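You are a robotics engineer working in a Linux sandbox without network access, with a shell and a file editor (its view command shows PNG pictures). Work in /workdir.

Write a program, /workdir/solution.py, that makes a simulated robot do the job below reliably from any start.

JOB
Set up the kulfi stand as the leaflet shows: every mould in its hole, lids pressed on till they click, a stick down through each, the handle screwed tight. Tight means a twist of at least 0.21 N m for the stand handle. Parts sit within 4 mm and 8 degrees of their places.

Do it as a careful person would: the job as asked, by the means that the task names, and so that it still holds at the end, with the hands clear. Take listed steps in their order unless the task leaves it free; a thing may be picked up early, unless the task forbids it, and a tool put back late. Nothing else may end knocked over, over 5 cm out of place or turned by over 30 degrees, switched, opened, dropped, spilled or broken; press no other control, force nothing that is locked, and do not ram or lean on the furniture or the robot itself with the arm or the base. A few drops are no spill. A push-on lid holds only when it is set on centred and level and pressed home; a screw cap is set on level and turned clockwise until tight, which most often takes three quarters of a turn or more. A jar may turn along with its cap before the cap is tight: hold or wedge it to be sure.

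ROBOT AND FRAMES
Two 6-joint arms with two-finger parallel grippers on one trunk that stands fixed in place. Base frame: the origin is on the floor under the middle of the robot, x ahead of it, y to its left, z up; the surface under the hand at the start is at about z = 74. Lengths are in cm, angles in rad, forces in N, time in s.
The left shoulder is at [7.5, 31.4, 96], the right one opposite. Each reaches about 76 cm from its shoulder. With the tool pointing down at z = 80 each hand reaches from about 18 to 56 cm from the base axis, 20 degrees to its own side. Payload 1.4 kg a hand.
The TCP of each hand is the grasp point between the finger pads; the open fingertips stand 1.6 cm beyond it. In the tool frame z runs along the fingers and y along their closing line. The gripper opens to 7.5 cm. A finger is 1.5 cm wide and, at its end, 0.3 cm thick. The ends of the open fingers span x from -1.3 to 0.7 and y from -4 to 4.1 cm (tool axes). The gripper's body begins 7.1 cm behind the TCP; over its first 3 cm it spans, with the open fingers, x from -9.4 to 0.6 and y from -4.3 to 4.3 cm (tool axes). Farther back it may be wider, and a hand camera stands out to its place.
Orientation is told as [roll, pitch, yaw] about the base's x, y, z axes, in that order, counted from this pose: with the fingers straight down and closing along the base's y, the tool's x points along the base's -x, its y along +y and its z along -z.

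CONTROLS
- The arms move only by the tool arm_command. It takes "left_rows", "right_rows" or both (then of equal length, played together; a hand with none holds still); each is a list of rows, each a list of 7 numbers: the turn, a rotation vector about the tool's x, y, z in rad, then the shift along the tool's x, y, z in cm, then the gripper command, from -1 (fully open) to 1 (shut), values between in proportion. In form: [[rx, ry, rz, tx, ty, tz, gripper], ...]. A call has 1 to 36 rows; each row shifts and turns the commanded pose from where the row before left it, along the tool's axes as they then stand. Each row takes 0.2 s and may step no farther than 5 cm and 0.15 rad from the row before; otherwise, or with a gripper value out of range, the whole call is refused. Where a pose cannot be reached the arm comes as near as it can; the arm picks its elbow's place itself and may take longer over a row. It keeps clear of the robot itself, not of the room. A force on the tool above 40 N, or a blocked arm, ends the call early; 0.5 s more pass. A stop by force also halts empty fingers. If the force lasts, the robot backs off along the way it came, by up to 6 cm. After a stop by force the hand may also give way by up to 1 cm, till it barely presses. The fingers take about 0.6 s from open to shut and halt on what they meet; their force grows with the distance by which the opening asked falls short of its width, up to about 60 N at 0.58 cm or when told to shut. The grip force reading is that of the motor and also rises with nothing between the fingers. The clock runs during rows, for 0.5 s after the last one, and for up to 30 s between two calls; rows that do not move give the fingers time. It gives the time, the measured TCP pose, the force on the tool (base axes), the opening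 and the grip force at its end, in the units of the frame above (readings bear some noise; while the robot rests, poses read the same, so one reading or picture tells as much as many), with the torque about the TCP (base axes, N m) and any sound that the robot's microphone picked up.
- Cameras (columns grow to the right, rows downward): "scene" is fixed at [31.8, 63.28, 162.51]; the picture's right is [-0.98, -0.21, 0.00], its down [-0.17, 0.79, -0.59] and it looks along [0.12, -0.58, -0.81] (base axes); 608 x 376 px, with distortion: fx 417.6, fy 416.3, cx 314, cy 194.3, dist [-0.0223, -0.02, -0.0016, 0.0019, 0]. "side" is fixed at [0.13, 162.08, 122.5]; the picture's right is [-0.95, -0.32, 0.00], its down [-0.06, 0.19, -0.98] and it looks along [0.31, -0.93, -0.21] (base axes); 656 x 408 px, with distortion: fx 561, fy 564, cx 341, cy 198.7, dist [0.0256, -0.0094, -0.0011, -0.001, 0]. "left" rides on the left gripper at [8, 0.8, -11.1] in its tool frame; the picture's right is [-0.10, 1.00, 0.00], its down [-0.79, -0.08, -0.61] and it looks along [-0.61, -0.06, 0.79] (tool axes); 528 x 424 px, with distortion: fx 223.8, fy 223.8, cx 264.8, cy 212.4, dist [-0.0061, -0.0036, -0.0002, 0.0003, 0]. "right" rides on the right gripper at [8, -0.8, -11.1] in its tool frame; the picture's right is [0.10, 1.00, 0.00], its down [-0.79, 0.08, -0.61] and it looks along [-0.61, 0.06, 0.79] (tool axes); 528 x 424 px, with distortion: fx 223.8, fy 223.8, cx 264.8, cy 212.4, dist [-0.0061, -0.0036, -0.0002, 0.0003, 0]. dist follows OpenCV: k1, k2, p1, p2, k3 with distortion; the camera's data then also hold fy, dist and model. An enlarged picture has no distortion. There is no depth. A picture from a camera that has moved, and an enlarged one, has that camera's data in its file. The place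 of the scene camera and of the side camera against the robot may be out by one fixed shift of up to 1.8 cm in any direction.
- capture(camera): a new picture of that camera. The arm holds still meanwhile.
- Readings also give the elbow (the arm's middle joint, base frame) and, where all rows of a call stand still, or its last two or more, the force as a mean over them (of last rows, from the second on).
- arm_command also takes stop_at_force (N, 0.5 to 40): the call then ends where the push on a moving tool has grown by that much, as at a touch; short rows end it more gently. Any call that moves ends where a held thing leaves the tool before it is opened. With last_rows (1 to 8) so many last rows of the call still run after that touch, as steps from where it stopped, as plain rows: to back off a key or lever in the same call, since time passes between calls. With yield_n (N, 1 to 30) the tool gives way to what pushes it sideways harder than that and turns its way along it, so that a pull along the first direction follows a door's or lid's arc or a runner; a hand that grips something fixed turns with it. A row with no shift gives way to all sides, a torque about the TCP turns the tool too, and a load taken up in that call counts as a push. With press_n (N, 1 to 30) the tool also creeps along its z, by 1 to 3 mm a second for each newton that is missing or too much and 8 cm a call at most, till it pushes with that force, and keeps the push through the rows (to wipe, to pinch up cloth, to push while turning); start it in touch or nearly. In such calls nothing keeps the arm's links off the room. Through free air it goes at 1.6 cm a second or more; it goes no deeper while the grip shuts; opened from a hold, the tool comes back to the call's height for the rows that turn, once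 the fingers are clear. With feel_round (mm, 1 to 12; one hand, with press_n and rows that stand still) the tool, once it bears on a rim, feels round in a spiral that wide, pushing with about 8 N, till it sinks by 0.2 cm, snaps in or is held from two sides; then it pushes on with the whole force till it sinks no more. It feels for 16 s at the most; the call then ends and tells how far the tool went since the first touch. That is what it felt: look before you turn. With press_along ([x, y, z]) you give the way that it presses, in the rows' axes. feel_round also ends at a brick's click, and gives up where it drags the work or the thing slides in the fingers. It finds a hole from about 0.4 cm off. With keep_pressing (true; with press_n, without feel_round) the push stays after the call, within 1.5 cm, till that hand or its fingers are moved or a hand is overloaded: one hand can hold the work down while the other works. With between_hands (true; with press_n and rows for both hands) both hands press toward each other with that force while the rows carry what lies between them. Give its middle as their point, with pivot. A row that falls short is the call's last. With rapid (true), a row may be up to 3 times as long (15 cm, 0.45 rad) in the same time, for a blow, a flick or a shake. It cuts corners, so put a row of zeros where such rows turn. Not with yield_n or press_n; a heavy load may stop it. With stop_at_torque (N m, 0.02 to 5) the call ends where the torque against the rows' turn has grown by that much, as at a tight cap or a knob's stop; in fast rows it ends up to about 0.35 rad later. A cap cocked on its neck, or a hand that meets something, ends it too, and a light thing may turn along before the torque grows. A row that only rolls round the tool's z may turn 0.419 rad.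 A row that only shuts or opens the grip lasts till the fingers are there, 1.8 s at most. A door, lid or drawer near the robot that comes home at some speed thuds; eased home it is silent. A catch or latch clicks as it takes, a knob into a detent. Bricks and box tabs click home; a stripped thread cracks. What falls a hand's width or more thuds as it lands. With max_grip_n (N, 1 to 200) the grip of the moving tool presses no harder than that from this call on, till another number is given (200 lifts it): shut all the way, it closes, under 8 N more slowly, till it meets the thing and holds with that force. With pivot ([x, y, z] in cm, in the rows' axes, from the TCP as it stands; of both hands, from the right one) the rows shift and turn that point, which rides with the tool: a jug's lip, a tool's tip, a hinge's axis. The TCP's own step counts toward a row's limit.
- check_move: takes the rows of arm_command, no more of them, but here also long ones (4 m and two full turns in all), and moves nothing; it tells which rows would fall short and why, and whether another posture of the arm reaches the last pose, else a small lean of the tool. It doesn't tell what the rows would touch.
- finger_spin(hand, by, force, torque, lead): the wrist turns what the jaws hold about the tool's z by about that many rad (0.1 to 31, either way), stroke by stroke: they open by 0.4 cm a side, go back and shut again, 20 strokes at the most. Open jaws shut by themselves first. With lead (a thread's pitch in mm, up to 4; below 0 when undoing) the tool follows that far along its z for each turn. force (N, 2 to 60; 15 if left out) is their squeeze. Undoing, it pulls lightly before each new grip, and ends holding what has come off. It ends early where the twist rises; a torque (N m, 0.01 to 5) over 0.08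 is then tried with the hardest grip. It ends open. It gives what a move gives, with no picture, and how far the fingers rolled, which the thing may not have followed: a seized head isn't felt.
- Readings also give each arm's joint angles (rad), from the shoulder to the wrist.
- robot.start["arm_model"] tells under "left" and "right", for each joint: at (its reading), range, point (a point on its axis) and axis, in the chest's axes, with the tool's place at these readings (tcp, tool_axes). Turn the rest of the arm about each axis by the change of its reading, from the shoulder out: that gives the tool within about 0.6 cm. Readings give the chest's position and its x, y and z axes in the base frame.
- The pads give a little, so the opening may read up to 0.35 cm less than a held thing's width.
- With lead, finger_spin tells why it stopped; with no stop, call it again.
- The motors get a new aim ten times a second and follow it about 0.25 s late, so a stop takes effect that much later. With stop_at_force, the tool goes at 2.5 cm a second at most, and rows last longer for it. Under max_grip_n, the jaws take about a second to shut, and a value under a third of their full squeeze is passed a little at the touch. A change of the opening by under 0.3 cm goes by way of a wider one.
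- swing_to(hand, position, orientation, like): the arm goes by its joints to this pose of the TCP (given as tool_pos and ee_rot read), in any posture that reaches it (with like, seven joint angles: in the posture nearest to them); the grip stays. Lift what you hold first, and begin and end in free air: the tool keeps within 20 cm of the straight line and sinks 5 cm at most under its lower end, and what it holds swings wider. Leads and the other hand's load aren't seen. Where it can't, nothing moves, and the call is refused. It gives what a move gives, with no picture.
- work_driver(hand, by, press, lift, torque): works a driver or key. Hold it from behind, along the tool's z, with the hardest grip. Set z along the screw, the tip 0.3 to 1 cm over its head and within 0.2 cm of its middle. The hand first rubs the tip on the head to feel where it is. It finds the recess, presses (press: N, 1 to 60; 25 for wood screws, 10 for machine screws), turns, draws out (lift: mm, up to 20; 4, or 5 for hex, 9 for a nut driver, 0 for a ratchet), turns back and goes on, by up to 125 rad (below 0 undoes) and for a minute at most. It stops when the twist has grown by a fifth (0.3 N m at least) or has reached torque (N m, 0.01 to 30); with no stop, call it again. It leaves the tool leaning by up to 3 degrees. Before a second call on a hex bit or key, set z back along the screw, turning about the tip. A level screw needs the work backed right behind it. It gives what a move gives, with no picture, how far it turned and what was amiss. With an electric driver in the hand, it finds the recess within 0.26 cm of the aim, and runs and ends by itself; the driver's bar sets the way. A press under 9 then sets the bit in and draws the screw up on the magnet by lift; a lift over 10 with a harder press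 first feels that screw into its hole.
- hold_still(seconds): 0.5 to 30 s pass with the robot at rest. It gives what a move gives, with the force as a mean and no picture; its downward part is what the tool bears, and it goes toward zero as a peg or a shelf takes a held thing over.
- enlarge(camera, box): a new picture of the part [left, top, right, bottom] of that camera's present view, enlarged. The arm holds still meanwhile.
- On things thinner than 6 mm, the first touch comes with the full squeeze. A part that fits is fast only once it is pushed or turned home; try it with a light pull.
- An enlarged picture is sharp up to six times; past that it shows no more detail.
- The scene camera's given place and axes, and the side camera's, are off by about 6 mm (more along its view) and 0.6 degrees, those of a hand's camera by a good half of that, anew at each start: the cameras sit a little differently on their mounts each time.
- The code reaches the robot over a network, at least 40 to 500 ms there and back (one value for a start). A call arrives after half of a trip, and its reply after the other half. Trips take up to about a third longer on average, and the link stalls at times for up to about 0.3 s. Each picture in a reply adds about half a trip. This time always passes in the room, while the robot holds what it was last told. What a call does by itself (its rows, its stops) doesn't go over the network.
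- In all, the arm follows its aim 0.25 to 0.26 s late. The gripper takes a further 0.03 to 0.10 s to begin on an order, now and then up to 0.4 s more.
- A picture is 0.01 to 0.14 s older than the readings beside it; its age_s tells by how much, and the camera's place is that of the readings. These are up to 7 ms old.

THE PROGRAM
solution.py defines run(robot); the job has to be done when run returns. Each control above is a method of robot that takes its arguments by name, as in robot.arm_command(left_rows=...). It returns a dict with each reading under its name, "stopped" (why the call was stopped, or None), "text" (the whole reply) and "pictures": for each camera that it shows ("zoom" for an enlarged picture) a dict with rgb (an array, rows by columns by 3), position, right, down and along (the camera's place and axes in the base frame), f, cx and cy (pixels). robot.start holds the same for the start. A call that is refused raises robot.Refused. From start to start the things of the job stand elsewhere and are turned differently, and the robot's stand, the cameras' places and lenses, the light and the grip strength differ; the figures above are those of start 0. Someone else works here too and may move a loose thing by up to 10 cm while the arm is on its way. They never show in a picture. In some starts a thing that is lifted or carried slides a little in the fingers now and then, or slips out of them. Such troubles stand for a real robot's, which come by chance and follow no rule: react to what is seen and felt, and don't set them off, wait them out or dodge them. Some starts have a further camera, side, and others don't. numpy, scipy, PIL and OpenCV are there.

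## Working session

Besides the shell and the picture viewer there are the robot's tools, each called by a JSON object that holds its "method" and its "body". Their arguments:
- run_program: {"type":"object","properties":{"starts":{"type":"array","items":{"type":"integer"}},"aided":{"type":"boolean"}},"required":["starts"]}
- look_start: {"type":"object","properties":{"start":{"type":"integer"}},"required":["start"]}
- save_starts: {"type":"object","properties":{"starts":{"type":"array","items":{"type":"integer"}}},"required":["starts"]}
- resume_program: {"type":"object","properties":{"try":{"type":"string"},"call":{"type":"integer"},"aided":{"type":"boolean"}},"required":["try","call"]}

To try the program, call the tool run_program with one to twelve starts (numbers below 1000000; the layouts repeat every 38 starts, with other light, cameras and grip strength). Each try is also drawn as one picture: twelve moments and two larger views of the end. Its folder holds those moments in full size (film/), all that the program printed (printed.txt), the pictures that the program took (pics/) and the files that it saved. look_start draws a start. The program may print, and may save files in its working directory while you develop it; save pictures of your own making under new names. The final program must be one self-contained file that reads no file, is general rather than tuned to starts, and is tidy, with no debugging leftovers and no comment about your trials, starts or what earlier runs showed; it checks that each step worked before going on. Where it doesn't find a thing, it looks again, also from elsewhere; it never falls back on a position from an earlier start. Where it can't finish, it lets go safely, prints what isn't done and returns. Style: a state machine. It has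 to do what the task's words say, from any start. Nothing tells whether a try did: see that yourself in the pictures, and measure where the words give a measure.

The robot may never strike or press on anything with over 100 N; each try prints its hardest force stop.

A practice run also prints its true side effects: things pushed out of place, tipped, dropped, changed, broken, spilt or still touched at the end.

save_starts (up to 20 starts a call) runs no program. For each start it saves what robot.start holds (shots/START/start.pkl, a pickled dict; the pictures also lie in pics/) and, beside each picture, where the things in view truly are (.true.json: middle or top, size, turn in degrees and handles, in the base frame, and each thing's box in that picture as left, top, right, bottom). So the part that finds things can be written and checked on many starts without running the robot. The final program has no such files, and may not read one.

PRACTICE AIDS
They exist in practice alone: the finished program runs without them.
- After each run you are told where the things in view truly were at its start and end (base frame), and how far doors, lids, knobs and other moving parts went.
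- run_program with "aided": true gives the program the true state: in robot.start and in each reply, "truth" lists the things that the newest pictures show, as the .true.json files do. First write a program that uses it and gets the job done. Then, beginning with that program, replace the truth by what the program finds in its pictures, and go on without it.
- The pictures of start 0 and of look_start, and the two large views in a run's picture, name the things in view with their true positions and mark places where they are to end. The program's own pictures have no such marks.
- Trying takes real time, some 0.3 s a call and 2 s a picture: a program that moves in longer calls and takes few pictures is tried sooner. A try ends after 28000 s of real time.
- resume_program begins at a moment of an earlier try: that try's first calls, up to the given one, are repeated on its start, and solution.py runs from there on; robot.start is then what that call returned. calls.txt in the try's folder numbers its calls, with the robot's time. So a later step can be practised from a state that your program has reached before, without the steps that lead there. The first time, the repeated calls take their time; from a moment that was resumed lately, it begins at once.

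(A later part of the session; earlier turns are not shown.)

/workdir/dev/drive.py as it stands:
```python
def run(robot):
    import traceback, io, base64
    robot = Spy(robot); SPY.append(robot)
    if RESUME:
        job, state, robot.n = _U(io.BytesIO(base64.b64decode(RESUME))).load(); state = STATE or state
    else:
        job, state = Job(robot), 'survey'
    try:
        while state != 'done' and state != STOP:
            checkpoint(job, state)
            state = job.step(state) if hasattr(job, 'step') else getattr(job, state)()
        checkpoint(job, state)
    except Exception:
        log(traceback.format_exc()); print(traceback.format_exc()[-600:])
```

```bash
cd /workdir; cat src/g_moves.py
```

```text
# ---------------------------------------------------------------- handling

# For a standing part: the fingertips' height, its width there, the openings before and after, the squeeze, the lift.
Grasp = namedtuple("Grasp", "height width opening release force lift")
GRASPS = {
    "stand": Grasp(5.9, 0.8, 3.0, 3.0, 40, 3.6),
    "plate": Grasp(0.62, 2.4, 4.6, 4.6, 40, 3.0),
    "mould": Grasp(6.7, 4.4, 6.2, 5.6, 20, 2.0),
    "lid": Grasp(0.4, 5.0, 6.4, 5.8, 30, 2.0),
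    "stick": Grasp(10.6, 0.55, 2.4, 2.4, 20, 3.8),
    "handle": Grasp(7.3, 2.9, 5.0, 5.0, 40, 3.2),
}
# For a fallen part: places along its axis where it may be held, the best first, with its width there.
STATIONS = {
    "stand": [(6.2, 0.8)],
    "plate": [(1.25, 2.4)],
    "mould": [(7.7, 4.4), (2.0, 3.3)],
    "lid": [(1.3, 5.0)],
    "stick": [(9.0, 0.55), (12.0, 0.55)],
    "handle": [(8.5, 2.9), (5.2, 0.96), (3.4, 0.96)],
}


class Hold(namedtuple("Hold", "kind station ease roll lean flip")):
    """Fingers astride a fallen part: rolled round its axis from straight above, and at the angle lean to that axis.

    With less ease they open less and reach less far round it.
    """

    @property
    def grasp(self):
        height, width = STATIONS[self.kind][self.station]
        return GRASPS[self.kind]._replace(height=height, width=width, opening=width + 0.4 + 1.2 * self.ease,
                                          release=width + 1.4)

    @property
    def rights(self):
        """Whether the arm can bring the part upright in this hold."""
        return not self.station and self.lean < np.radians(73) and not (self.flip and self.kind == "stick")

    @property
    def serves(self):
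        """Whether the part can go to its place in this hold."""
        return self.rights and not self.flip and (self.kind == "stick" or self.lean < np.radians(50))

    def frame(self, pose):
        R = pose.R @ turn_by(UP * (bearing(-UP @ pose.R) + self.roll)) @ turn_by([0, -self.lean, 0])
        R = R @ TOOL_DOWN @ turn_by(UP * self.flip)
        height, width = STATIONS[self.kind][self.station]
        return Pose(pose.carry(UP * height) + min(0.9 * self.ease, 0.28 * width) * R[:, 2], R)


def hand_points(hand, opening):
    """Points on the outside and the lower edges of both fingers, the palm and the camera, in the hand's frame."""
    depth, across, side, outward = grid(np.arange(0, 8.5, 0.6), np.linspace(0, 1, 9), [-1, 1], [0, 0.5, 1]).T
    x = (0.6 + 0.09 * depth) * (1 - across) - (0.5 + 1.08 * depth) * across
    y = side * (opening / 2 + outward * np.interp(depth, [0, 3, 8.2], [0.25, 0.68, 2.7]))
    palm = grid(np.arange(-9.4, 1.0, 0.8), np.arange(-4.5, 5.0, 0.9), [-8.2])
    wrist = grid([-9.4, 1.2], np.arange(-4.5, 5.0, 1.5), np.arange(-20, -9, 1.5))
    camera = hand.tips.inverse().carry(grid(*[np.linspace(-2.6, 2.6, 5)] * 2, [-3.0, 0.3]))
    return np.r_[np.c_[x, y, -depth][(outward == 1) | (across % 1 == 0)], palm, wrist, camera]


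def room_for(world, points, ignore):
    """How much room these points have; the fingertips may just touch what the things stand on."""
    return min(world.clearance(points, ignore), (points[:, 2] - world.floor_at(points)).min() + 0.5)


def roomiest(world, hand, options, opening, ignore, lift):
    """Of these pairs of a cost and a frame, the frame with most room that is in reach also when lifted; or None."""
    points = hand_points(hand, opening)
    rooms = [room_for(world, frame.carry(points), ignore) for _, frame in options]
    rated = [(cost - min(room, 1.0), frame) for (cost, frame), room in zip(options, rooms) if room > -0.2]
    for spare, (cost, frame) in product((0.1, 0.03), sorted(rated, key=lambda option: option[0])):
        if hand.reaches(frame, frame.moved(UP * lift), spare=spare):
            log('   stance', spare, round(cost, 2), hand.joints(frame), round(room_for(world, frame.carry(points), ignore), 2))
            return frame
    return None


def pitches_for(hand, *points):
    """The least leans at which the fingers reach all these points."""
    pitches = [pitch for pitch in np.radians(np.arange(14, 48, 3))
               if hand.reaches(*(hand.stance(point + unit(flat(point - hand.foot)), pitch) for point in points))]
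    return pitches[:7:2]


def skyline(world, hand, way):
    """How high the fingertips must be in these frames to pass, even with a load that has slid down in them."""
    corners = np.concatenate([body.pose.carry(solid) for body in world.bodies if body is not hand.load
                              for solid in body.shape.solids] + [np.zeros((1, 3))])
    outline, heights = hand_points(hand, max(hand.width, hand.opening))[::3], []
    for frame in way:
        points = np.r_[outline @ frame.R.T, drum(0, 0, 6.0)]
        if hand.load:
            pose, top, radius = Pose(R=frame.R) @ hand.load.in_hand, hand.load.shape.top, TRAITS[hand.load.kind].radius
            slide = top - 0.5 - hand.load.held_at
            points = np.r_[points, pose.carry(np.r_[drum(-slide, top, radius), drum(-slide, top, radius / 2)])]
        near = cdist(points[:, :2] + frame.p[:2], corners[:, :2]) < 2.9
        tops = np.where(near, np.maximum(corners[:, 2], TABLE + TRAY_HEIGHT), TABLE + TRAY_HEIGHT).max(1)
        heights.append((tops - points[:, 2]).max() + 1.5)
    return np.array(heights)


def travel(world, hand, frame):
    """Goes to the frame by the arm's joints, in an arch over all that stands between."""
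    hand.lead = np.zeros(6)
    way = [hand.frame(q) for q in np.linspace(hand.q, hand.joints(hand.within_reach(frame)), 25)]
    levels = np.maximum(skyline(world, hand, way), [other.p[2] for other in way])
    corners, stride = [0], int(np.clip(9 / np.abs(hand.joints(way[-1]) - hand.q).max(), 3, 24))
    while corners[-1] < len(way) - 1:
        ahead = np.arange(1, len(way) - corners[-1])
        slopes = (levels[corners[-1] + ahead] - levels[corners[-1]]) / ahead + 1e-6 * ahead
        reach = min(1 + np.argmax(slopes), stride)
        levels[corners[-1] + reach] = levels[corners[-1]] + reach * slopes.max()
        corners.append(corners[-1] + reach)
    frames = [Pose(at_height(way[i].p, levels[i]), way[i].R) for i in corners]
    frames = frames[int(levels[0] < way[0].p[2] + 0.1):] + [frame] * int(levels[-1] > frame.p[2] + 0.1)
    steps = [2.0 if other is frame else 3.5 for other in frames]
    hand.go(*map(hand.within_reach, frames), rest=2, step=steps, turn=0.14)
    if hand.astray():
        log('   ASTRAY', hand.command.gap_to(hand.reading))
        hand.command = hand.reading
        hand.go(hand.within_reach(frame), rest=2, step=1.0)


def look_from(world, hand, point, back, height, pitch, asides):
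    """Puts the open hand where its camera sees this point, from the first side that it reaches."""
    hand.opening = OPEN
    for aside in np.radians(asides):
        azimuth = bearing(point - hand.foot) + aside
        place = at_height(point - back * heading(azimuth), height)
        frame = hand.stance(place, np.radians(pitch), azimuth - bearing(place - hand.foot))
        if hand.reaches(frame):
            travel(world, hand, frame)
            return True
    return False


def park(world, hand):
    hand.opening = 0.0 if hand.load else OPEN
    travel(world, hand, hand.stance(hand.foot * [0, 1.1, 0] + [26, 0, 100], np.radians(24)))


def frame_for(hand, R, place, axis=UP):
    """The hand's frame, near orientation R, that has its load's foot at this place and its axis this way."""
    R = turn_onto(R @ hand.load.in_hand.axis, axis) @ R
    return Pose(place - R @ hand.load.in_hand.p, R)


def both_ways(kind, pose):
    """The poses that a part may be taken to have: a stick's ends are alike."""
    return [pose] + [pose @ Pose(UP * STICK_TOP, TOOL_DOWN)] * (kind == "stick")


def gets_at(world, hand, part, pose, hold):
    """Whether the hand has room and reach to take the part in this hold, if the part has this pose."""
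    frame = hold.frame(pose)
    points, shut = (frame.carry(hand_points(hand, gap)) for gap in (hold.grasp.opening, hold.grasp.width + 0.6))
    way = [points - back * frame.axis + rise * UP for back, rise in ((0, 0), (2, 0), (4, 0), (4, 4))]
    return (Body(part.kind, pose).clearance(shut) > 0.1 and room_for(world, points, [part]) > 0.2
            and hand.reaches(frame, frame.moved(-4 * frame.axis), frame.moved(UP * 5))
            and world.clearance(np.concatenate(way), [part]) > 0.9 * hold.ease - 0.3)


def best_hold(world, part):
    """The hand, the part's pose and the hold with which a fallen part is best taken up; None if no hand gets at it."""
    leans = [15, 30, 45] + [55, 62, 70, 80, 90, 105, 120, 135] * (part.kind in SLOPES)
    stations, turns = range(len(STATIONS[part.kind])), np.radians(grid(range(0, 360, 10), leans, [0, 180]))
    options = []
    for pose, station, ease, angles in product(both_ways(part.kind, part.pose), stations, (1.0, 0.5), turns):
        hold = Hold(part.kind, station, ease, *angles)
        frame = hold.frame(pose)
        cost = 2 * abs(frame.R[2, 1]) + 1.5 * frame.axis[2] - 2 * hold.rights - hold.serves + 0.15 * hold.flip
        options += [(cost + 0.5 * station - 6 * ease + 0.02 * length(frame.p - hand.foot), hand, pose, hold)
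                    for hand in world.hands if frame.axis[2] < -0.65 and frame.p[1] * np.sign(hand.foot[1]) > -18]
    return next((option[1:] for option in sorted(options, key=lambda option: option[0])
                 if gets_at(world, option[1], part, *option[2:])), None)


def way_out(world, part):
    """The shift that centres a plate's hole on the post that it is over, or takes a part from under the plate's rim."""
    if part.kind == "plate":
        offsets = flat(world.one("stand").p - part.pose.carry(HOLES))
        return next((offset for offset in offsets if length(offset) < HOLE_RADIUS), np.zeros(3))
    spine = part.point(np.linspace(0, part.shape.top, 9)[:, None])
    for plate in (body for body in world.of_kind("plate") if body.mouth):
        offsets = flat(spine - plate.p)[spine[:, 2] < plate.p[2]]
        nearest = min(offsets, key=length, default=np.zeros(3))
        if length(flat(spine[4] - plate.p)) > RIM_RADIUS - 1:
            return unit(nearest) * np.clip(RIM_RADIUS + TRAITS[part.kind].radius + 0.4 - length(nearest), 0, 4)
    return np.zeros(3)


def berths(world, hand, upright):
    """Free poses for the load, each with the hand's frame there, the best first; lying, its head should point away."""
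    load, options = hand.load, []
    for spot in grid(np.arange(34, 55, 3.0), np.sign(hand.foot[1]) * np.arange(-7, 42, 3.0), [0.0]):
        spot[2] = world.floor_at(spot)
        space = min(world.clearance(spot + UP * grid([0.5, 4.0]), [load]) - TRAITS[load.kind].radius, 6.0)
        for turn in np.radians(np.arange(-105, 106, 21)) if spot[2] < TABLE + 2 and space > 1.0 else ():
            pose, near = Pose(spot), hand.stance(spot, 0.0, turn).R
            cost = 0.5 * abs(turn) + 0.02 * length(spot - load.p)
            if not upright:
                along = turn_by(UP * bearing(near @ load.in_hand.axis))
                pose = Pose(spot, along) @ lying(load.kind, 0.5, SLOPES[load.kind])
                cost = 0.05 * length(spot - hand.foot) - max(
                    way.axis @ unit(flat(spot - hand.foot)) for way in both_ways(load.kind, pose))
            options.append((cost - 0.15 * space, pose, near))
    points = hand_points(hand, hand.grasp.release)
    for _, pose, near in sorted(options, key=lambda option: option[0]):
        frame, outline = frame_for(hand, near, pose.p, pose.axis), Body(load.kind, pose).box(0.8)
        there = frame.carry(points)
        if (not np.ptp(world.floor_at(outline)) and outline[:, 0].min() > NEAR_EDGE
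                and room_for(world, there, [load]) > 0.2 and world.clearance(np.r_[there, outline], [load]) > 0.8
                and hand.reaches(frame, frame.moved(UP * 6))):
            yield pose, frame


def berth(world, hand, upright):
    """Where to set the load down: upright if asked and possible, else lying, at best so that it can be righted."""
    load = hand.load
    standing = berths(world, hand, True) if upright and load.kind != "stick" else []
    lying_down = list(islice(berths(world, hand, False), 40)) if load.kind in SLOPES else []
    handy = (option for option in lying_down if any(
        gets_at(world, hand, load, pose, Hold(load.kind, 0, 1.0, 0.0, np.radians(lean), 0.0))
        for pose, lean in product(both_ways(load.kind, option[0]), (55, 62, 70))))
    for option in chain(standing, handy, lying_down):
        return option
    raise Trouble(f"there is no room to set the {load.kind} down")


def take_hold(world, hand, body):
    """Shuts the fingers on the body and notes how it sits in them."""
    grasp = hand.grasp
    hand.grip(0.0, grasp.force)
    log('   grip', body.kind, hand.width, hand.reply[hand.side + '_grip_force'])
    if abs(hand.width - grasp.width + 0.1) > min(0.42, grasp.width / 2):
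        hand.grip(grasp.opening)
        raise Trouble(f"the fingers did not close on the {body.kind} as they should")
    in_hand = hand.frame().inverse() @ body.pose
    body.in_hand = in_hand.moved([0, -in_hand.carry(UP * grasp.height)[1], 0])
    body.holder, hand.load, hand.held_width = hand, body, hand.width
    hand.read(hand.reading)
    world.forget(body.slot, [0.02] * 3 + [0.002, 0.002, 0.05])
    world.loosen([body], shift=0.12, rise=0.1, lean=0.025, pivot=hand.frame().p)


def let_go(world, hand, pose):
    """Opens the fingers and draws them clear of the load, which should come to rest at this pose."""
    body = hand.load
    body.holder = body.in_hand = hand.load = None
    hand.grip(hand.grasp.release)
    body.pose = pose
    world.forget(body.slot, doubt_of(body.kind, 0.15))
    if body.kind in ("stand", "plate"):
        hand.lead = np.zeros(6)
    withdraw(hand, max(body.box()[:, 2].max() - hand.frame().p[2], 0.0) + 2.5)


def put_down(world, hand, R, pose):
    """Lowers the load gently to this pose, or till something bears it, with the hand near orientation R; lets it go."""
    frame = frame_for(hand, R, pose.p, pose.axis)
    for height in np.arange(3.2, -0.5, -0.5):
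        hand.go(frame.moved(UP * height), step=0.3)
        log('     down', round(height, 2), hand.load.p - pose.p)
        if hand.load.p[2] - pose.p[2] > height + 0.8:
            break
    let_go(world, hand, Pose(at_height(hand.load.p, pose.p[2]), pose.R))


def withdraw(hand, height):
    hand.go(hand.within_reach(hand.frame().moved(UP * height)), step=1.5, rest=1)


def slides(load, leeway):
    """Guesses of how a load sits in the fingers: nearly as it did, far from that, or slid down in them."""
    hold = load.shape.top - load.held_at
    return [Guess(leeway, leeway, 0.2 * leeway), Guess(0.6, 0.6, 0.12)] + [
        Guess(0.25, 0.35, 0.05, slide) for slide in np.arange(0.8, hold + 0.3, 0.8)]
```

```bash
cd /workdir; cat src/h_job.py
```

```text
# ---------------------------------------------------------------- the job

# In the leaflet's order: the part with the mouths, where they are, how deep the part goes, how true the aim must be.
Fit = namedtuple("Fit", "base mouths depth within")
FITS = {
    "plate": Fit("stand", [UP * STUD_TOP], STUD_TOP - COLLAR_TOP, 0.06),
    "mould": Fit("plate", HOLES + UP * PLATE_TOP, COLLAR_TOP + PLATE_TOP - DISH_FLOOR, 0.2),
    "lid": Fit("mould", [UP * MOULD_TOP], LID_SEAT, 0.1),
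    "stick": Fit("lid", [UP * LID_TOP], MOULD_TOP - LID_SEAT + LID_TOP - MOULD_FLOOR, 0.1),
    "handle": Fit("stand", [UP * STUD_TOP], THREAD_START, 0.06),
}
PATIENCE = 8
SEARCH_PLACES = grid([35.0, 52.0], [-30.0, -12.0, 6.0, 24.0, 42.0], [TABLE])
WOUND_BACK, MOST_STROKES = 1.8, 22
TWIST_AIM, TWIST_ENOUGH = 0.45, 0.32


class Mouth(namedtuple("Mouth", "kind base number")):
    """Where a part of this kind enters its base."""

    @property
    def p(self):
        return self.base.pose.carry(FITS[self.kind].mouths[self.number])

    @property
    def seat(self):
        return self.p - UP * FITS[self.kind].depth

    def miss(self, part):
        """How far to the side the part's axis passes."""
        return length(part.pose.local(self.p)[:2])

    def holds(self, part, level=None):
        return self.miss(part) < 0.35 and abs(part.p[2] - (level or self.seat[2])) < 0.35 and part.pose.tilt < 0.13


class Job:
    """The state machine: each state does one step, checks it and names the next."""

    def __init__(self, robot):
        self.left, self.right = Hand(robot, "left"), Hand(robot, "right")
        self.left.partner, self.right.partner = self.right, self.left
        self.world = World([self.right, self.left])
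        self.refusal = robot.Refused
        self.stand = self.watcher = None
        self.part = self.mouth = self.hand = None
        self.hold = self.frame = None
        self.failures = self.surveys = self.strokes = 0
        self.twist = 0.0

    def step(self, state):
        try:
            return getattr(self, state)()
        except (Trouble, self.refusal, np.linalg.LinAlgError) as trouble:
            print(f"{state}: {trouble}")
            log('TROUBLE', state, trouble)
            self.failures += 1
            self.left.lead, self.right.lead = np.zeros((2, 6))
            if isinstance(trouble, Slip):
                self.part.holder = self.part.in_hand = self.hand.load = None
            if state == "inspect" and not isinstance(trouble, StandMoved):
                self.part.mouth = None
            if self.failures > PATIENCE:
                return {"give_up": "clear_off", "clear_off": "report"}.get(state, "give_up")
            return "find_stand" if isinstance(trouble, StandMoved) else "recover"

    # -- what is where

    def assembly(self):
        return [self.stand] + [body for body in self.world.bodies if body.mouth]

    def free_mouths(self, kind):
        taken = [body.mouth for body in self.assembly()]
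        mouths = [Mouth(kind, base, number) for base in self.assembly() if base.kind == FITS[kind].base
                  for number in range(len(FITS[kind].mouths))]
        return [mouth for mouth in mouths if mouth not in taken]

    def due(self):
        """The kind of part that is to be handled next."""
        return next((kind for kind in FITS if self.free_mouths(kind)), None) if self.stand else "stand"

    def waiting(self, kind):
        return [body for body in self.world.of_kind(kind) if not body.mouth]

    def cruise(self):
        """How high the fingertips must be to bring the present part over the stand."""
        return max(body.point(body.shape.top)[2] for body in self.assembly()) + self.part.shape.top + 1.0

    def depth(self):
        """How deep the load is put in; a stick that is held too low down slides the last stretch by itself."""
        full, hold = FITS[self.part.kind].depth, self.part.held_at
        return hold - 4.0 if self.part.kind == "stick" and hold < full + 0.5 else full

    def clicked(self):
        return any("snap" in sound or "click" in sound for hand in self.world.hands for sound in hand.sounds)

    def onward(self):
        """The state that takes the present load further."""
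        if not self.stand:
            return "set_down_stand"
        return "aim" if self.hold is None or self.hold.serves else "set_down"

    def work_place(self):
        """Between the trays and near their front edge, where both hands reach all holes."""
        corners = [self.world.one(kind).pose.carry(TRAY_SIZES[kind] * np.array([-1, side, 0]))
                   for kind, side in (("wide tray", 1), ("narrow tray", -1))]
        return np.array([np.clip(min(c[0] for c in corners) + 8.0, 37.0, 40.0), np.mean(corners, 0)[1] - 0.8, TABLE])

    # -- looking

    def watch(self, hand):
        """Puts the idle hand where its camera sees the stand from the side."""
        if self.watcher is not hand:
            asides = np.array([15, 25, 35, 45]) * -np.sign(hand.foot[1])
            if not look_from(self.world, hand, self.stand.p, 22.0, 96.0, 40, asides):
                raise Trouble(f"the {hand.side} hand finds no place to watch from")
            self.watcher = hand

    def look(self, hands, points, pivot, guesses, group=(), least=FAINT):
        """New pictures, in which the present part, and the group of things if given, must show."""
        world = self.world
        views = world.pictures(hands, points)
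        before = world.snapshot()
        world.follow(views, self.part, pivot, guesses)
        log('   look', [h.side for h in hands], self.part.kind, '%.2f group %.2f' % (self.part.support, mean_support(group)), ' '.join('%s:%.2f' % (b.kind[:3], b.support) for b in self.world.bodies if b.shown > 8))
        if group and mean_support(group) < FAIR:
            world.restore(before)
            raise StandMoved("the stand is not where it was")
        if self.part.support < least:
            world.restore(before)
            raise Trouble(f"the {self.part.kind} is not where it should be")

    def look_at_stand(self, mouth, pivot, guesses):
        """Pictures of a mouth from both hands, in which the stand and the present part must show."""
        world, group = self.world, self.assembly()
        world.loosen(group, shift=0.05, spin=0.01)
        if mouth.kind in ("lid", "stick"):
            pile = [body for body in group if length(flat(body.p - mouth.p)) < 2]
            world.loosen(pile, shift=0.03, lean=0.005)
        points = np.r_[mouth.p + drum(-4.0, 1.0, 5.5), self.part.box(0.7)]
        self.look([self.hand, self.hand.partner], points, pivot, guesses, group)

    # -- the steps of the job

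    def survey(self):
        self.surveys += 1
        for hand in (self.right, self.left):
            survey(self.world, hand, self.surveys == 1)
        for kind in (*TRAY_SIZES, "stand"):
            if not self.world.of_kind(kind):
                raise Trouble(f"the {kind} does not show")
        return "choose"

    def choose(self):
        """Picks the next part, its hand and its mouth; a part that has strayed comes first."""
        kind, hands = self.due(), self.world.hands
        if kind is None:
            return "reach_knob"
        if not self.waiting(kind):
            self.part, self.mouth = Body(kind, Pose(self.stand.p)), None
            return "search"
        starts = [self.stand.p] if kind == "stick" else [hand.foot for hand in hands]
        for part in sorted(self.waiting(kind), key=lambda body: (
                body is not self.part and not body.fallen, min(length(flat(body.p - start)) for start in starts))):
            self.part, self.hold = part, None
            if not part.fallen and any(map(self.plan, sorted(hands, key=lambda hand: length(part.p - hand.foot)))):
                return "pick"
            if self.plan_fallen():
                return "pick_fallen"
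        raise Trouble(f"no hand gets at a {kind}")

    def mouths_for(self, hand):
        """The free mouths for the present part, the farthest from this hand first."""
        mouths = self.free_mouths(self.part.kind) if self.stand else []
        return sorted(mouths, key=lambda mouth: -length(flat(mouth.p - hand.foot)))

    def assign(self, hand, grasp):
        self.hand, self.mouth, hand.grasp = hand, next(iter(self.mouths_for(hand)), None), grasp

    def plan(self, hand):
        """Whether this hand gets at the standing part, leaning enough to reach its mouth too."""
        part, grasp = self.part, GRASPS[self.part.kind]
        self.assign(hand, grasp)
        points = [part.point(part.shape.top + grasp.lift + 2.0)]
        if self.mouth:
            points += [at_height(point, self.cruise()) for point in (self.mouth.p, (self.mouth.p + part.p) / 2)]
        options = [(0.4 * abs(turn) + 1.2 * pitch, hand.stance(part.point(grasp.height), pitch, turn))
                   for pitch, turn in product(pitches_for(hand, *points), np.radians(np.arange(-50, 51, 10)))]
        log('choose', part.kind, part.p, hand.side, np.degrees(pitches_for(hand, *points)))
        self.frame = roomiest(self.world, hand, options, grasp.opening, [part], grasp.lift + 2.5)
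        return bool(self.frame)

    def plan_fallen(self):
        best = best_hold(self.world, self.part)
        if best:
            hand, self.part.pose, self.hold = best
            self.assign(hand, self.hold.grasp)
            log('choose fallen', self.part.kind, self.part.p, self.part.pose.axis, hand.side, self.hold.station, self.hold.ease, np.degrees(self.hold[3:]))
        return bool(best)

    def take_up(self, frame_now, back, lift, guesses):
        """Looks at the part from a step back of its hold, which frame_now gives, then takes it there and lifts it."""
        world, hand, part = self.world, self.hand, self.part
        hand.opening, self.left.sounds, self.right.sounds = hand.grasp.opening, [], []
        travel(world, hand, frame_now().moved(back))
        self.look([hand], part.box(1.5), part.middle if part.fallen else part.p, guesses, least=FAIR)
        frame, aside = frame_now(), way_out(world, part)
        if hand.settle(frame, via=[frame.moved(back)]) > 0.5:
            raise Trouble(f"the fingers did not get down to the {part.kind}")
        take_hold(world, hand, part)
        hand.go(*[frame.moved(aside + UP * 1.5)] * int(aside.any()), frame.moved(aside + UP * lift), step=1.0)
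        return self.onward()

    def pick(self):
        part, grasp = self.part, self.hand.grasp
        if self.stand:
            self.watch(self.hand.partner)
        return self.take_up(lambda: Pose(part.point(grasp.height), self.frame.R),
                            UP * (part.shape.top - grasp.height + 2.0), grasp.lift,
                            [Guess(shift=0.15), Guess(shift=0.7, lean=0.08)])

    def set_down_stand(self):
        world, hand, stand, place = self.world, self.hand, self.part, self.work_place()
        R = hand.frame().R
        hand.go(frame_for(hand, R, place + UP * GRASPS["stand"].lift), step=2.0, rest=1)
        self.look([hand], stand.box(1.0), hand.frame().p, slides(stand, 0.05))
        hand.lead = np.zeros(6)
        hand.go(frame_for(hand, R, place - UP * 0.1), step=0.4, rest=1)
        let_go(world, hand, stand.upright_at(at_height(stand.p, TABLE)))
        self.look([hand], stand.box(1.0), stand.p, [Guess(shift=0.1), Guess(shift=0.8)], least=FAIR)
        log('stand', stand.p, place)
        self.stand, self.failures = stand, 0
        return "choose"

    def berth_on_stand(self):
        """Picks a mouth that the load can be put in as it is held; gives the hand's orientation for that, or None."""
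        hand, depth = self.hand, self.depth()
        for self.mouth in self.mouths_for(hand):
            seat = self.mouth.p - UP * depth
            options = [(0.4 * abs(turn), frame_for(hand, hand.stance(seat, 0.0, turn).R, seat))
                       for turn in np.radians(np.arange(-180, 180, 10))]
            frame = roomiest(self.world, hand, options, hand.grasp.release, [self.part, self.mouth.base], depth + 1.5)
            if frame:
                return frame.R
        return None

    def aim(self):
        """Brings the load just over its mouth, upright, by what both cameras show."""
        self.watch(self.hand.partner)
        R = self.berth_on_stand()
        if R is None:
            return "set_down"
        hand, part, mouth = self.hand, self.part, self.mouth
        travel(self.world, hand, frame_for(hand, R, mouth.p + UP * (part.shape.top - part.held_at + 1.0)))
        for look in range(5):
            self.look_at_stand(mouth, hand.frame().p, slides(part, 0.03 if look else 0.15))
            log('   aim', part.kind, part.p - mouth.p, 'tilt %.1f' % np.degrees(part.pose.tilt), 'in hand', part.in_hand.inverse().p)
            self.frame = frame_for(hand, R, mouth.p)
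            if look and mouth.miss(part) < 0.45 and part.pose.tilt < 0.03:
                hand.lower(self.frame, 0.25, FITS[part.kind].within)
                return "insert"
            hand.lower(self.frame, 1.1, 0.3)
        raise Trouble(f"the {part.kind} does not come to rest over its place")

    def insert(self):
        hand, part, depth = self.hand, self.part, self.depth()
        stages = [(1.2, 0.35, 0.3)] + [(depth + 0.4, depth - 0.45, max(0.4, depth / 9))] * int(depth > 1.2)
        for aim, least, step in stages:
            hand.go(self.frame.moved(-UP * aim), step=step, rest=1)
            log('   in', part.kind, round(aim, 2), part.p - self.mouth.p, hand.force)
            if self.mouth.p[2] - part.p[2] < least:
                raise Trouble(f"the {part.kind} has caught on something")
        return "press_home" if part.kind == "lid" else "release"

    def press_home(self):
        hand, q = self.hand, self.hand.q.copy()
        for newtons in (8, 14, 20):
            hand.press(q, newtons)
            log('   press', newtons, self.part.p - self.mouth.p, hand.force)
            if self.clicked():
                hand.press(q, 1.0)
                return "release"
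        raise Trouble("the lid does not click")

    def release(self):
        self.part.mouth = self.mouth
        let_go(self.world, self.hand, self.part.upright_at(self.mouth.seat))
        return "inspect"

    def inspect(self):
        """Sees whether the part that was let go sits in its place."""
        part, mouth = self.part, self.mouth
        self.look_at_stand(mouth, mouth.p, [Guess(0.1, 0.1, 0.03), Guess(0.5, 0.5, 0.1)])
        log('seated', part.kind, part.p - mouth.seat, 'miss %.2f tilt %.1f support %.2f' % (mouth.miss(part), np.degrees(part.pose.tilt), part.support))
        if not mouth.holds(part):
            raise Trouble(f"the {part.kind} does not sit in its place")
        self.mouth, self.failures = None, 0
        return "choose"

    def knob(self):
        """The left hand's frame on the handle's knob, with the wrist wound back for a stroke."""
        return self.left.stance(self.part.point(KNOB_FOOT + 0.2), 0.0, WOUND_BACK)

    def reach_knob(self):
        self.hand, self.part = self.left, self.world.one("handle")
        self.watch(self.right)
        self.hand.grasp, self.hand.opening = GRASPS["handle"], GRASPS["handle"].opening
        travel(self.world, self.hand, self.knob().moved(UP * 3.4))
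        return "screw"

    def screw(self):
        """One stroke. The hand pushes down meanwhile, so that the table keeps the stand from turning along."""
        hand, handle, grasp = self.hand, self.part, GRASPS["handle"]
        self.strokes += 1
        if self.strokes > MOST_STROKES:
            return "clear_off"
        self.world.loosen(self.assembly(), shift=0.15, spin=0.04)
        self.look_at_stand(handle.mouth, handle.p, [Guess(0.03, 0.1, 0.006)])
        gap = handle.p[2] - self.world.one("plate").point(HUB_TOP)[2]
        if hand.settle(self.knob()) > 0.5:
            raise Trouble("the fingers did not get down to the knob")
        hand.grip(0.0, 50)
        if abs(hand.width - grasp.width) > 0.5:
            raise Trouble("the fingers did not close on the knob")
        start, end = hand.q[5], hand.limits[5, 0] + 0.35
        hand.press(hand.q, 15 if self.strokes > 1 else 4)
        reply = hand.roll(start - end, 0.4 if gap > 0.25 else 0.15, stop_at_torque=0.15)
        log('stroke', self.strokes, 'gap %.2f' % gap, hand.q[5].round(2), hand.width, hand.force, hand.torque)
        if reply["stopped"] or hand.torque[2] > 0.2:
            self.twist = self.draw_tight(end - 0.15)
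        hand.play([hand.reading], step=0.8)
        hand.grip(grasp.opening)
        if self.twist >= TWIST_ENOUGH:
            withdraw(hand, 5.0)
            return "check"
        hand.roll(hand.q[5] - start, 0.41)
        return "screw"

    def draw_tight(self, end):
        """Turns on in small steps under a hard push, and gives the twist that the thread has borne."""
        hand, twists = self.hand, [0.0]
        hand.press(hand.q, 26)
        while len(twists) < 14 and hand.q[5] > end and twists[-1] < TWIST_AIM:
            hand.roll(0.05, 0.03)
            twists.append(hand.torque[2])
            log('   tight', hand.q[5].round(3), hand.force, hand.torque)
            if len(twists) > 4 and max(twists) < 0.13:
                break
        return twists[-1]

    def check(self):
        """Looks the finished stand over, with both hands clear of it."""
        world, group = self.world, self.assembly()
        self.watch(self.left)
        world.loosen(group, shift=0.2, spin=0.05)
        world.loosen([self.part], rise=0.1)
        views = world.pictures([self.left, self.right], self.stand.p + drum(0, 17, 9.5))
        world.fit(views)
        if mean_support(group) < SEEN:
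            regain(world, views, group, 3.0)
        for part in group[1:]:
            level = world.one("plate").point(HUB_TOP)[2] if part.kind == "handle" else part.mouth.seat[2]
            log('final', part.kind, 'miss %.2f dz %.2f tilt %.1f support %.2f (%d)' % (part.mouth.miss(part), part.p[2] - level, np.degrees(part.pose.tilt), part.support, part.shown))
            if part.shown > 20 and part.support < GONE or not part.mouth.holds(part, level):
                print(f"not sure that a {part.kind} sits in its place")
        print(f"the stand is set up; the handle bore a twist of {self.twist:.2f} N m")
        return "done"

    # -- when a step has not worked

    def free_hand(self):
        """Brings the working hand up and clear, and open unless it carries something or has shut on nothing."""
        hand = self.hand
        hand.play([hand.reading], step=0.8)
        if hand.load:
            withdraw(hand, max(self.mouth.p[2] + 2.0 - self.part.p[2], 0.0) if self.mouth else 0.0)
        else:
            hand.grip(max(hand.opening, hand.grasp.release) if hand.width > 0.2 and hand.grasp else hand.opening)
            withdraw(hand, np.clip(TABLE + 21 - hand.frame().p[2], 0.0, 4.0))

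    def recover(self):
        """Goes on with a load that is still held; otherwise has the part looked for."""
        hand, part = self.hand, self.part
        if hand:
            self.free_hand()
        if hand and hand.load:
            return self.onward()
        if not self.stand:
            self.world.drop(part)
            return "survey"
        if part.mouth or part is self.stand:
            return "inspect" if self.mouth else "choose"
        return "search"

    def find_stand(self):
        world, hand = self.world, self.hand.partner
        self.free_hand()
        self.watcher = None
        for aside in np.roll([0, 20, -20], self.failures - 1):
            if look_from(world, hand, self.stand.p, 20.0, 99.0, 25, [aside]):
                if regain(world, world.pictures([hand]), self.assembly(), 12.0):
                    break
        self.watch(hand)
        return "recover"

    def look_round(self, place):
        """Wide and enlarged pictures of a place from several sides; moulds that they disprove are missing too."""
        world, wide, enlarged = self.world, [], []
        self.hand = hand = self.left if place[1] > self.stand.p[1] else self.right
        self.watch(hand.partner)
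        for aside in np.array([-35, 0, 35]) + 8 * (self.failures % 3 - 1):
            if look_from(world, hand, place, 14.0, 96.0, 18, aside * np.array([1.0, 0.7, 0.4])):
                hands = [hand] if wide else [hand, hand.partner]
                views = world.pictures(hands) + world.pictures(hands, place + drum(0, 9, 13.0))
                world.loosen(self.assembly(), shift=0.2 * (not wide), spin=0.03 * (not wide))
                world.fit(views)
                for mould in self.waiting("mould"):
                    log('   still', mould.p, round(mould.support, 2), round(mould.shown))
                    if mould.shown > 40 and mould.support < GONE:
                        log('gone', mould.p, mould.support, mould.shown)
                        world.drop(mould)
                wide += map(world.keep, views[:len(hands)])
                enlarged += map(world.keep, views[len(hands):])
        return wide, enlarged

    def scour(self, lost):
        """Sightings of parts like the lost one, zone by zone: where it was last, then all over the table."""
        world, kind, top = self.world, lost.kind, self.stand.p + UP * MOULD_TOP
        likely = [lost.upright_at(mouth.seat + UP * rise) for mouth in self.free_mouths(kind)
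                  for rise in np.arange(0.0, min(FITS[kind].depth, 3.0) if mouth == self.mouth else 0.1, 0.7)]
        for place in [at_height(lost.p, TABLE), *sorted(SEARCH_PLACES, key=lambda place: length(place - lost.p))]:
            wide, enlarged = self.look_round(place)
            zones = [(place + UP, 13.0)] if wide else []
            if wide and length(place - self.stand.p) < 18:
                yield from sightings(world, enlarged, kind, likely)
                zones += [(self.stand.p + UP * COLLAR_TOP, RIM_RADIUS + 2), (top, RIM_RADIUS + 2)]
            for centre, radius in zones:
                yield from sightings(world, enlarged, kind, hunches(world, wide, kind, centre, radius))

    def adopt(self, part):
        """Takes a sighted part in among the known ones; a lid counts as seated only if it has clicked."""
        self.part, self.mouth = self.world.add(part, [0.15] * 3 + [0.02] * 3), None
        if part.kind != "lid" or self.clicked():
            part.mouth = next((mouth for mouth in self.free_mouths(part.kind) if mouth.holds(part)), None)
        log('found', part.kind, '%.2f' % part.support, part.middle, part.pose.axis, 'seated' * bool(part.mouth))
        return part

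    def search(self):
        """Looks for the missing parts of a kind, which may stand, lie or lean anywhere, or have dropped into place."""
        world, kind, found, doubtful = self.world, self.part.kind, [], []
        world.drop(self.part)
        for part in self.scour(self.part):
            if part.support > CLEAR and is_new(part, found):
                found.append(self.adopt(part))
            elif part.support > SEEN:
                doubtful.append(part)
            if len(world.of_kind(kind)) == TRAITS[kind].count:
                break
        if not found and not doubtful:
            self.failures += 2
            raise Trouble(f"a {kind} is nowhere to be seen")
        if not found:
            self.adopt(best_first(doubtful)[0])
        return "choose"

    def pick_fallen(self):
        park(self.world, self.hand.partner)
        self.watcher = None
        return self.take_up(lambda: self.hold.frame(self.part.pose), -4 * self.hold.frame(self.part.pose).axis, 5.0,
                            [Guess(0.15, 0.05, 0.03), Guess(0.7, 0.2, 0.1)])

    def set_down(self):
        """Sets a part that is held askew down in a better way."""
        world, hand, part = self.world, self.hand, self.part
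        self.failures += 1
        if self.failures > PATIENCE:
            return "give_up"
        pose, frame = berth(world, hand, self.hold is None or self.hold.rights)
        log('berth', pose.p, pose.axis)
        travel(world, hand, frame.moved(UP * 4.0))
        self.look([hand], part.box(1.0), hand.frame().p, slides(part, 0.15))
        put_down(world, hand, frame.R, pose)
        return "choose"

    def give_up(self):
        """Sets down a load that could not be placed."""
        world, hand = self.world, self.hand
        if hand:
            self.free_hand()
        if hand and hand.load:
            pose, frame = berth(world, hand, hand.load.kind not in SLOPES or not hand.load.fallen)
            travel(world, hand, frame.moved(UP * 4.0))
            put_down(world, hand, frame.R, pose)
        return "clear_off"

    def clear_off(self):
        self.failures = PATIENCE
        for hand in (self.left, self.right):
            hand.grip(0.0 if hand.load else max(hand.opening, 5.0))
            point, pitch, _ = LOOKOUTS[hand.side][0]
            travel(self.world, hand, hand.stance(point, np.radians(pitch)))
        return "report"

    def report(self):
        left = [f"{TRAITS[kind].count - sum(body.mouth is not None for body in self.world.of_kind(kind))} {kind}"
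                for kind in FITS]
        print("not done: the handle is not tight; still to be placed:", ", ".join(left))
        return "done"


def run(robot):
    job, state = Job(robot), "survey"
    while state != "done":
        state = job.step(state)
```

```bash
cd /workdir; cat dev/build.py; echo ------; cat dev/s2.py; echo ------; ls dev; echo ------; sed -n 1,400p runs/033_start115/calls.txt | cut -c1-170 | sed -n 30,110p
```

```text
import sys,glob,base64,re
# usage: build.py [resume=ckfile] [stop=state] [final] extra.py ...
A=sys.argv[1:]; opt=dict(a.split('=') for a in A if '=' in a); extra=[a for a in A if a.endswith('.py')]
src=''.join(open(f).read() for f in sorted(glob.glob(opt.get('src','/workdir/src')+'/[a-z]_*.py')))
if 'final' in A:
    src=''.join(l for l in src.splitlines(True) if not re.match(r'\s*log\(',l) and '# DEV' not in l)
else:
    ck=base64.b64encode(open(opt['resume'],'rb').read()).decode() if 'resume' in opt else None
    src+='\n'+open('/workdir/dev/harness.py').read()+'\nRESUME=%r\nSTOP=%r\nSTATE=%r\n'%(ck,opt.get('stop'),opt.get('state'))+open('/workdir/dev/drive.py').read()
    for f in extra: src+='\n'+open('/workdir/dev/'+f).read()
open('/workdir/solution.py','w').write(src.rstrip()+'\n')
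compile(src,'s','exec'); print(len(src.split('\n')),'lines')
------
# replays the first place of recorded searches: s2.py run:n ... [v]
import sys,os,glob,io,time; sys.path.insert(0,'/workdir/dev')
from replay import *
os.makedirs('/tmp/s1',exist_ok=True); os.chdir('/tmp/s1')
exec(source('harness.py'))
World.fit=_fit
LINES=[]
def log(*a): LINES.append(' '.join(map(str,a)))
class End(Exception): pass
class Refused(Exception): pass
class Strict:
    class Refused(Exception): pass
    def __init__(s,d): s.C=load_calls(d); s.start=s.C[0][2]; s.n=0; s.t=0
    def nxt(s):
        j=s.n+1
        while j<len(s.C) and s.C[j][0] not in('capture','enlarge'): j+=1
        if j>s.last: raise End
        return j
    def arm_command(s,**k):
        j=s.nxt()-1
        while s.C[j][0] in('capture','enlarge'): j-=1
        return s.C[j][2]
    def capture(s,**k):
        s.n=s.nxt(); return with_rgb(s.C[s.n][2])
    enlarge=capture
NAME={'mould':'kulfi mould','lid':'lid','stick':'stick','plate':'plate','handle':'handle','stand':'kulfi stand'}
def load(spec,state='search'):
    run,n=spec.split(':'); run=run if '_' in run else '029_start'+run; d='/workdir/runs/'+run; r=Strict(d); SPY[:]=[r]; cks=sorted(glob.glob(d+'/ck/*.pkl'))
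    f=[c for c in cks if c.endswith('_%s.pkl'%state) and int(os.path.basename(c)[:4])>=int(n)][0]
    job,state,r.n=_U(open(f,'rb')).load(); r.last=min([int(os.path.basename(g)[:4]) for g in cks if int(os.path.basename(g)[:4])>r.n],default=9999)
    return r,job
def truth(r,kind):
    j=r.n
    while j>0 and 'truth' not in r.C[j][2]: j-=1
    return [(t['centre'],t['tilt']) for t in r.C[j][2].get('truth',[]) if NAME[kind] in t['name']]
if __name__=='__main__':
    V='v' in sys.argv; MOST=int(os.environ.get('MOST',1)); _lr=Job.look_round
    for spec in [a for a in sys.argv[1:] if ':' in a]:
        r,job=load(spec); kind=job.part.kind; count=[0]; keep=[]; LINES.clear(); t0=time.time(); known=[b for b in job.world.of_kind(kind) if b is not job.part]
        def look_round(self,place):
            if count[0]>=MOST: raise End
            count[0]+=1; w,e=_lr(self,place); keep[:]=e; log('place',place,'%.0fs'%(time.time()-t0)); return w,e
        Job.look_round=look_round
        try: res=job.search()
        except (End,Trouble) as e: res=repr(e)
        T=truth(r,kind); new=[b for b in job.world.of_kind(kind) if b not in known]
        print(spec,kind,res,'%.0fs'%(time.time()-t0),'lost',[c for c in T if all(length(b.point(b.shape.top/2)-c[0])>2 for b in known)],flush=True)
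        for l in LINES:
            if V or l.startswith(('found','gone')): print('     ',l)
        if keep: cv2.imwrite('%s.jpg'%spec.replace(':','_'),np.hstack([overlay(job.world,v,None,1) for v in keep])[...,::-1])
------
ba1.py
base.py
build.py
ck.py
core.py
cover.py
ctx.sh
drive.py
drop.py
e1.py
e2.py
e3.py
e4.py
e5.py
e6.py
e7.py
e8.py
errfit.py
fing.py
found.py
fric.py
fric2.py
fric3.py
fric4.py
geo.py
harness.py
last.sh
lint.py
mock.py
mont.py
o0.txt
o3.txt
play.py
poses0.pkl
poses3.pkl
poses9.pkl
replay.py
restate.py
s1.py
s2.py
showlog.py
sub.py
t1.py
t2.py
t3.py
t4.py
tr.py
tt.py
vis.py
x0.py
x1.py
x2.py
------
30 84.0 s enlarge
31 90.8 s arm_command
32 96.8 s arm_command
33 96.9 s enlarge
34 98.5 s arm_command
35 99.3 s arm_command
36 101.1 s arm_command
37 102.3 s arm_command
38 106.2 s arm_command
39 107.0 s arm_command
40 108.0 s arm_command
41 109.3 s arm_command
42 115.4 s arm_command
43 115.5 s capture
44 115.6 s capture
45 115.7 s enlarge
46 115.8 s enlarge
47 122.7 s arm_command
48 122.7 s capture
49 122.9 s enlarge
50 129.4 s arm_command
51 129.4 s capture
52 129.6 s enlarge
53 162.6 s arm_command
54 162.7 s capture
55 162.8 s capture
56 162.9 s enlarge
57 163.1 s enlarge
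58 169.9 s arm_command
59 170.0 s capture
60 170.1 s enlarge
61 176.6 s arm_command
62 176.7 s capture
63 176.8 s enlarge
64 212.6 s arm_command
65 212.7 s capture
66 212.8 s capture
67 213.0 s enlarge
68 213.1 s enlarge
69 219.8 s arm_command
70 219.8 s capture
71 220.0 s enlarge
72 226.5 s arm_command
73 226.6 s capture
74 226.7 s enlarge
75 262.5 s arm_command
76 262.6 s capture
77 262.7 s capture
78 262.8 s enlarge
79 262.9 s enlarge
80 270.0 s arm_command
81 270.1 s capture
82 270.2 s enlarge
83 276.7 s arm_command
84 276.8 s capture
85 276.9 s enlarge
86 294.7 s arm_command
87 294.8 s capture
88 294.9 s capture
89 295.0 s enlarge
90 295.2 s enlarge
91 301.9 s arm_command
92 302.0 s capture
93 302.1 s enlarge
94 308.5 s arm_command
95 308.6 s capture
96 308.7 s enlarge
97 328.0 s arm_command
98 330.1 s arm_command
99 330.1 s capture
100 330.2 s capture
101 330.4 s enlarge
102 330.5 s enlarge
103 335.1 s arm_command
104 335.1 s capture
105 335.3 s enlarge
106 366.2 s arm_command
107 366.3 s capture
108 366.4 s capture
109 366.6 s enlarge
110 366.7 s enlarge
```

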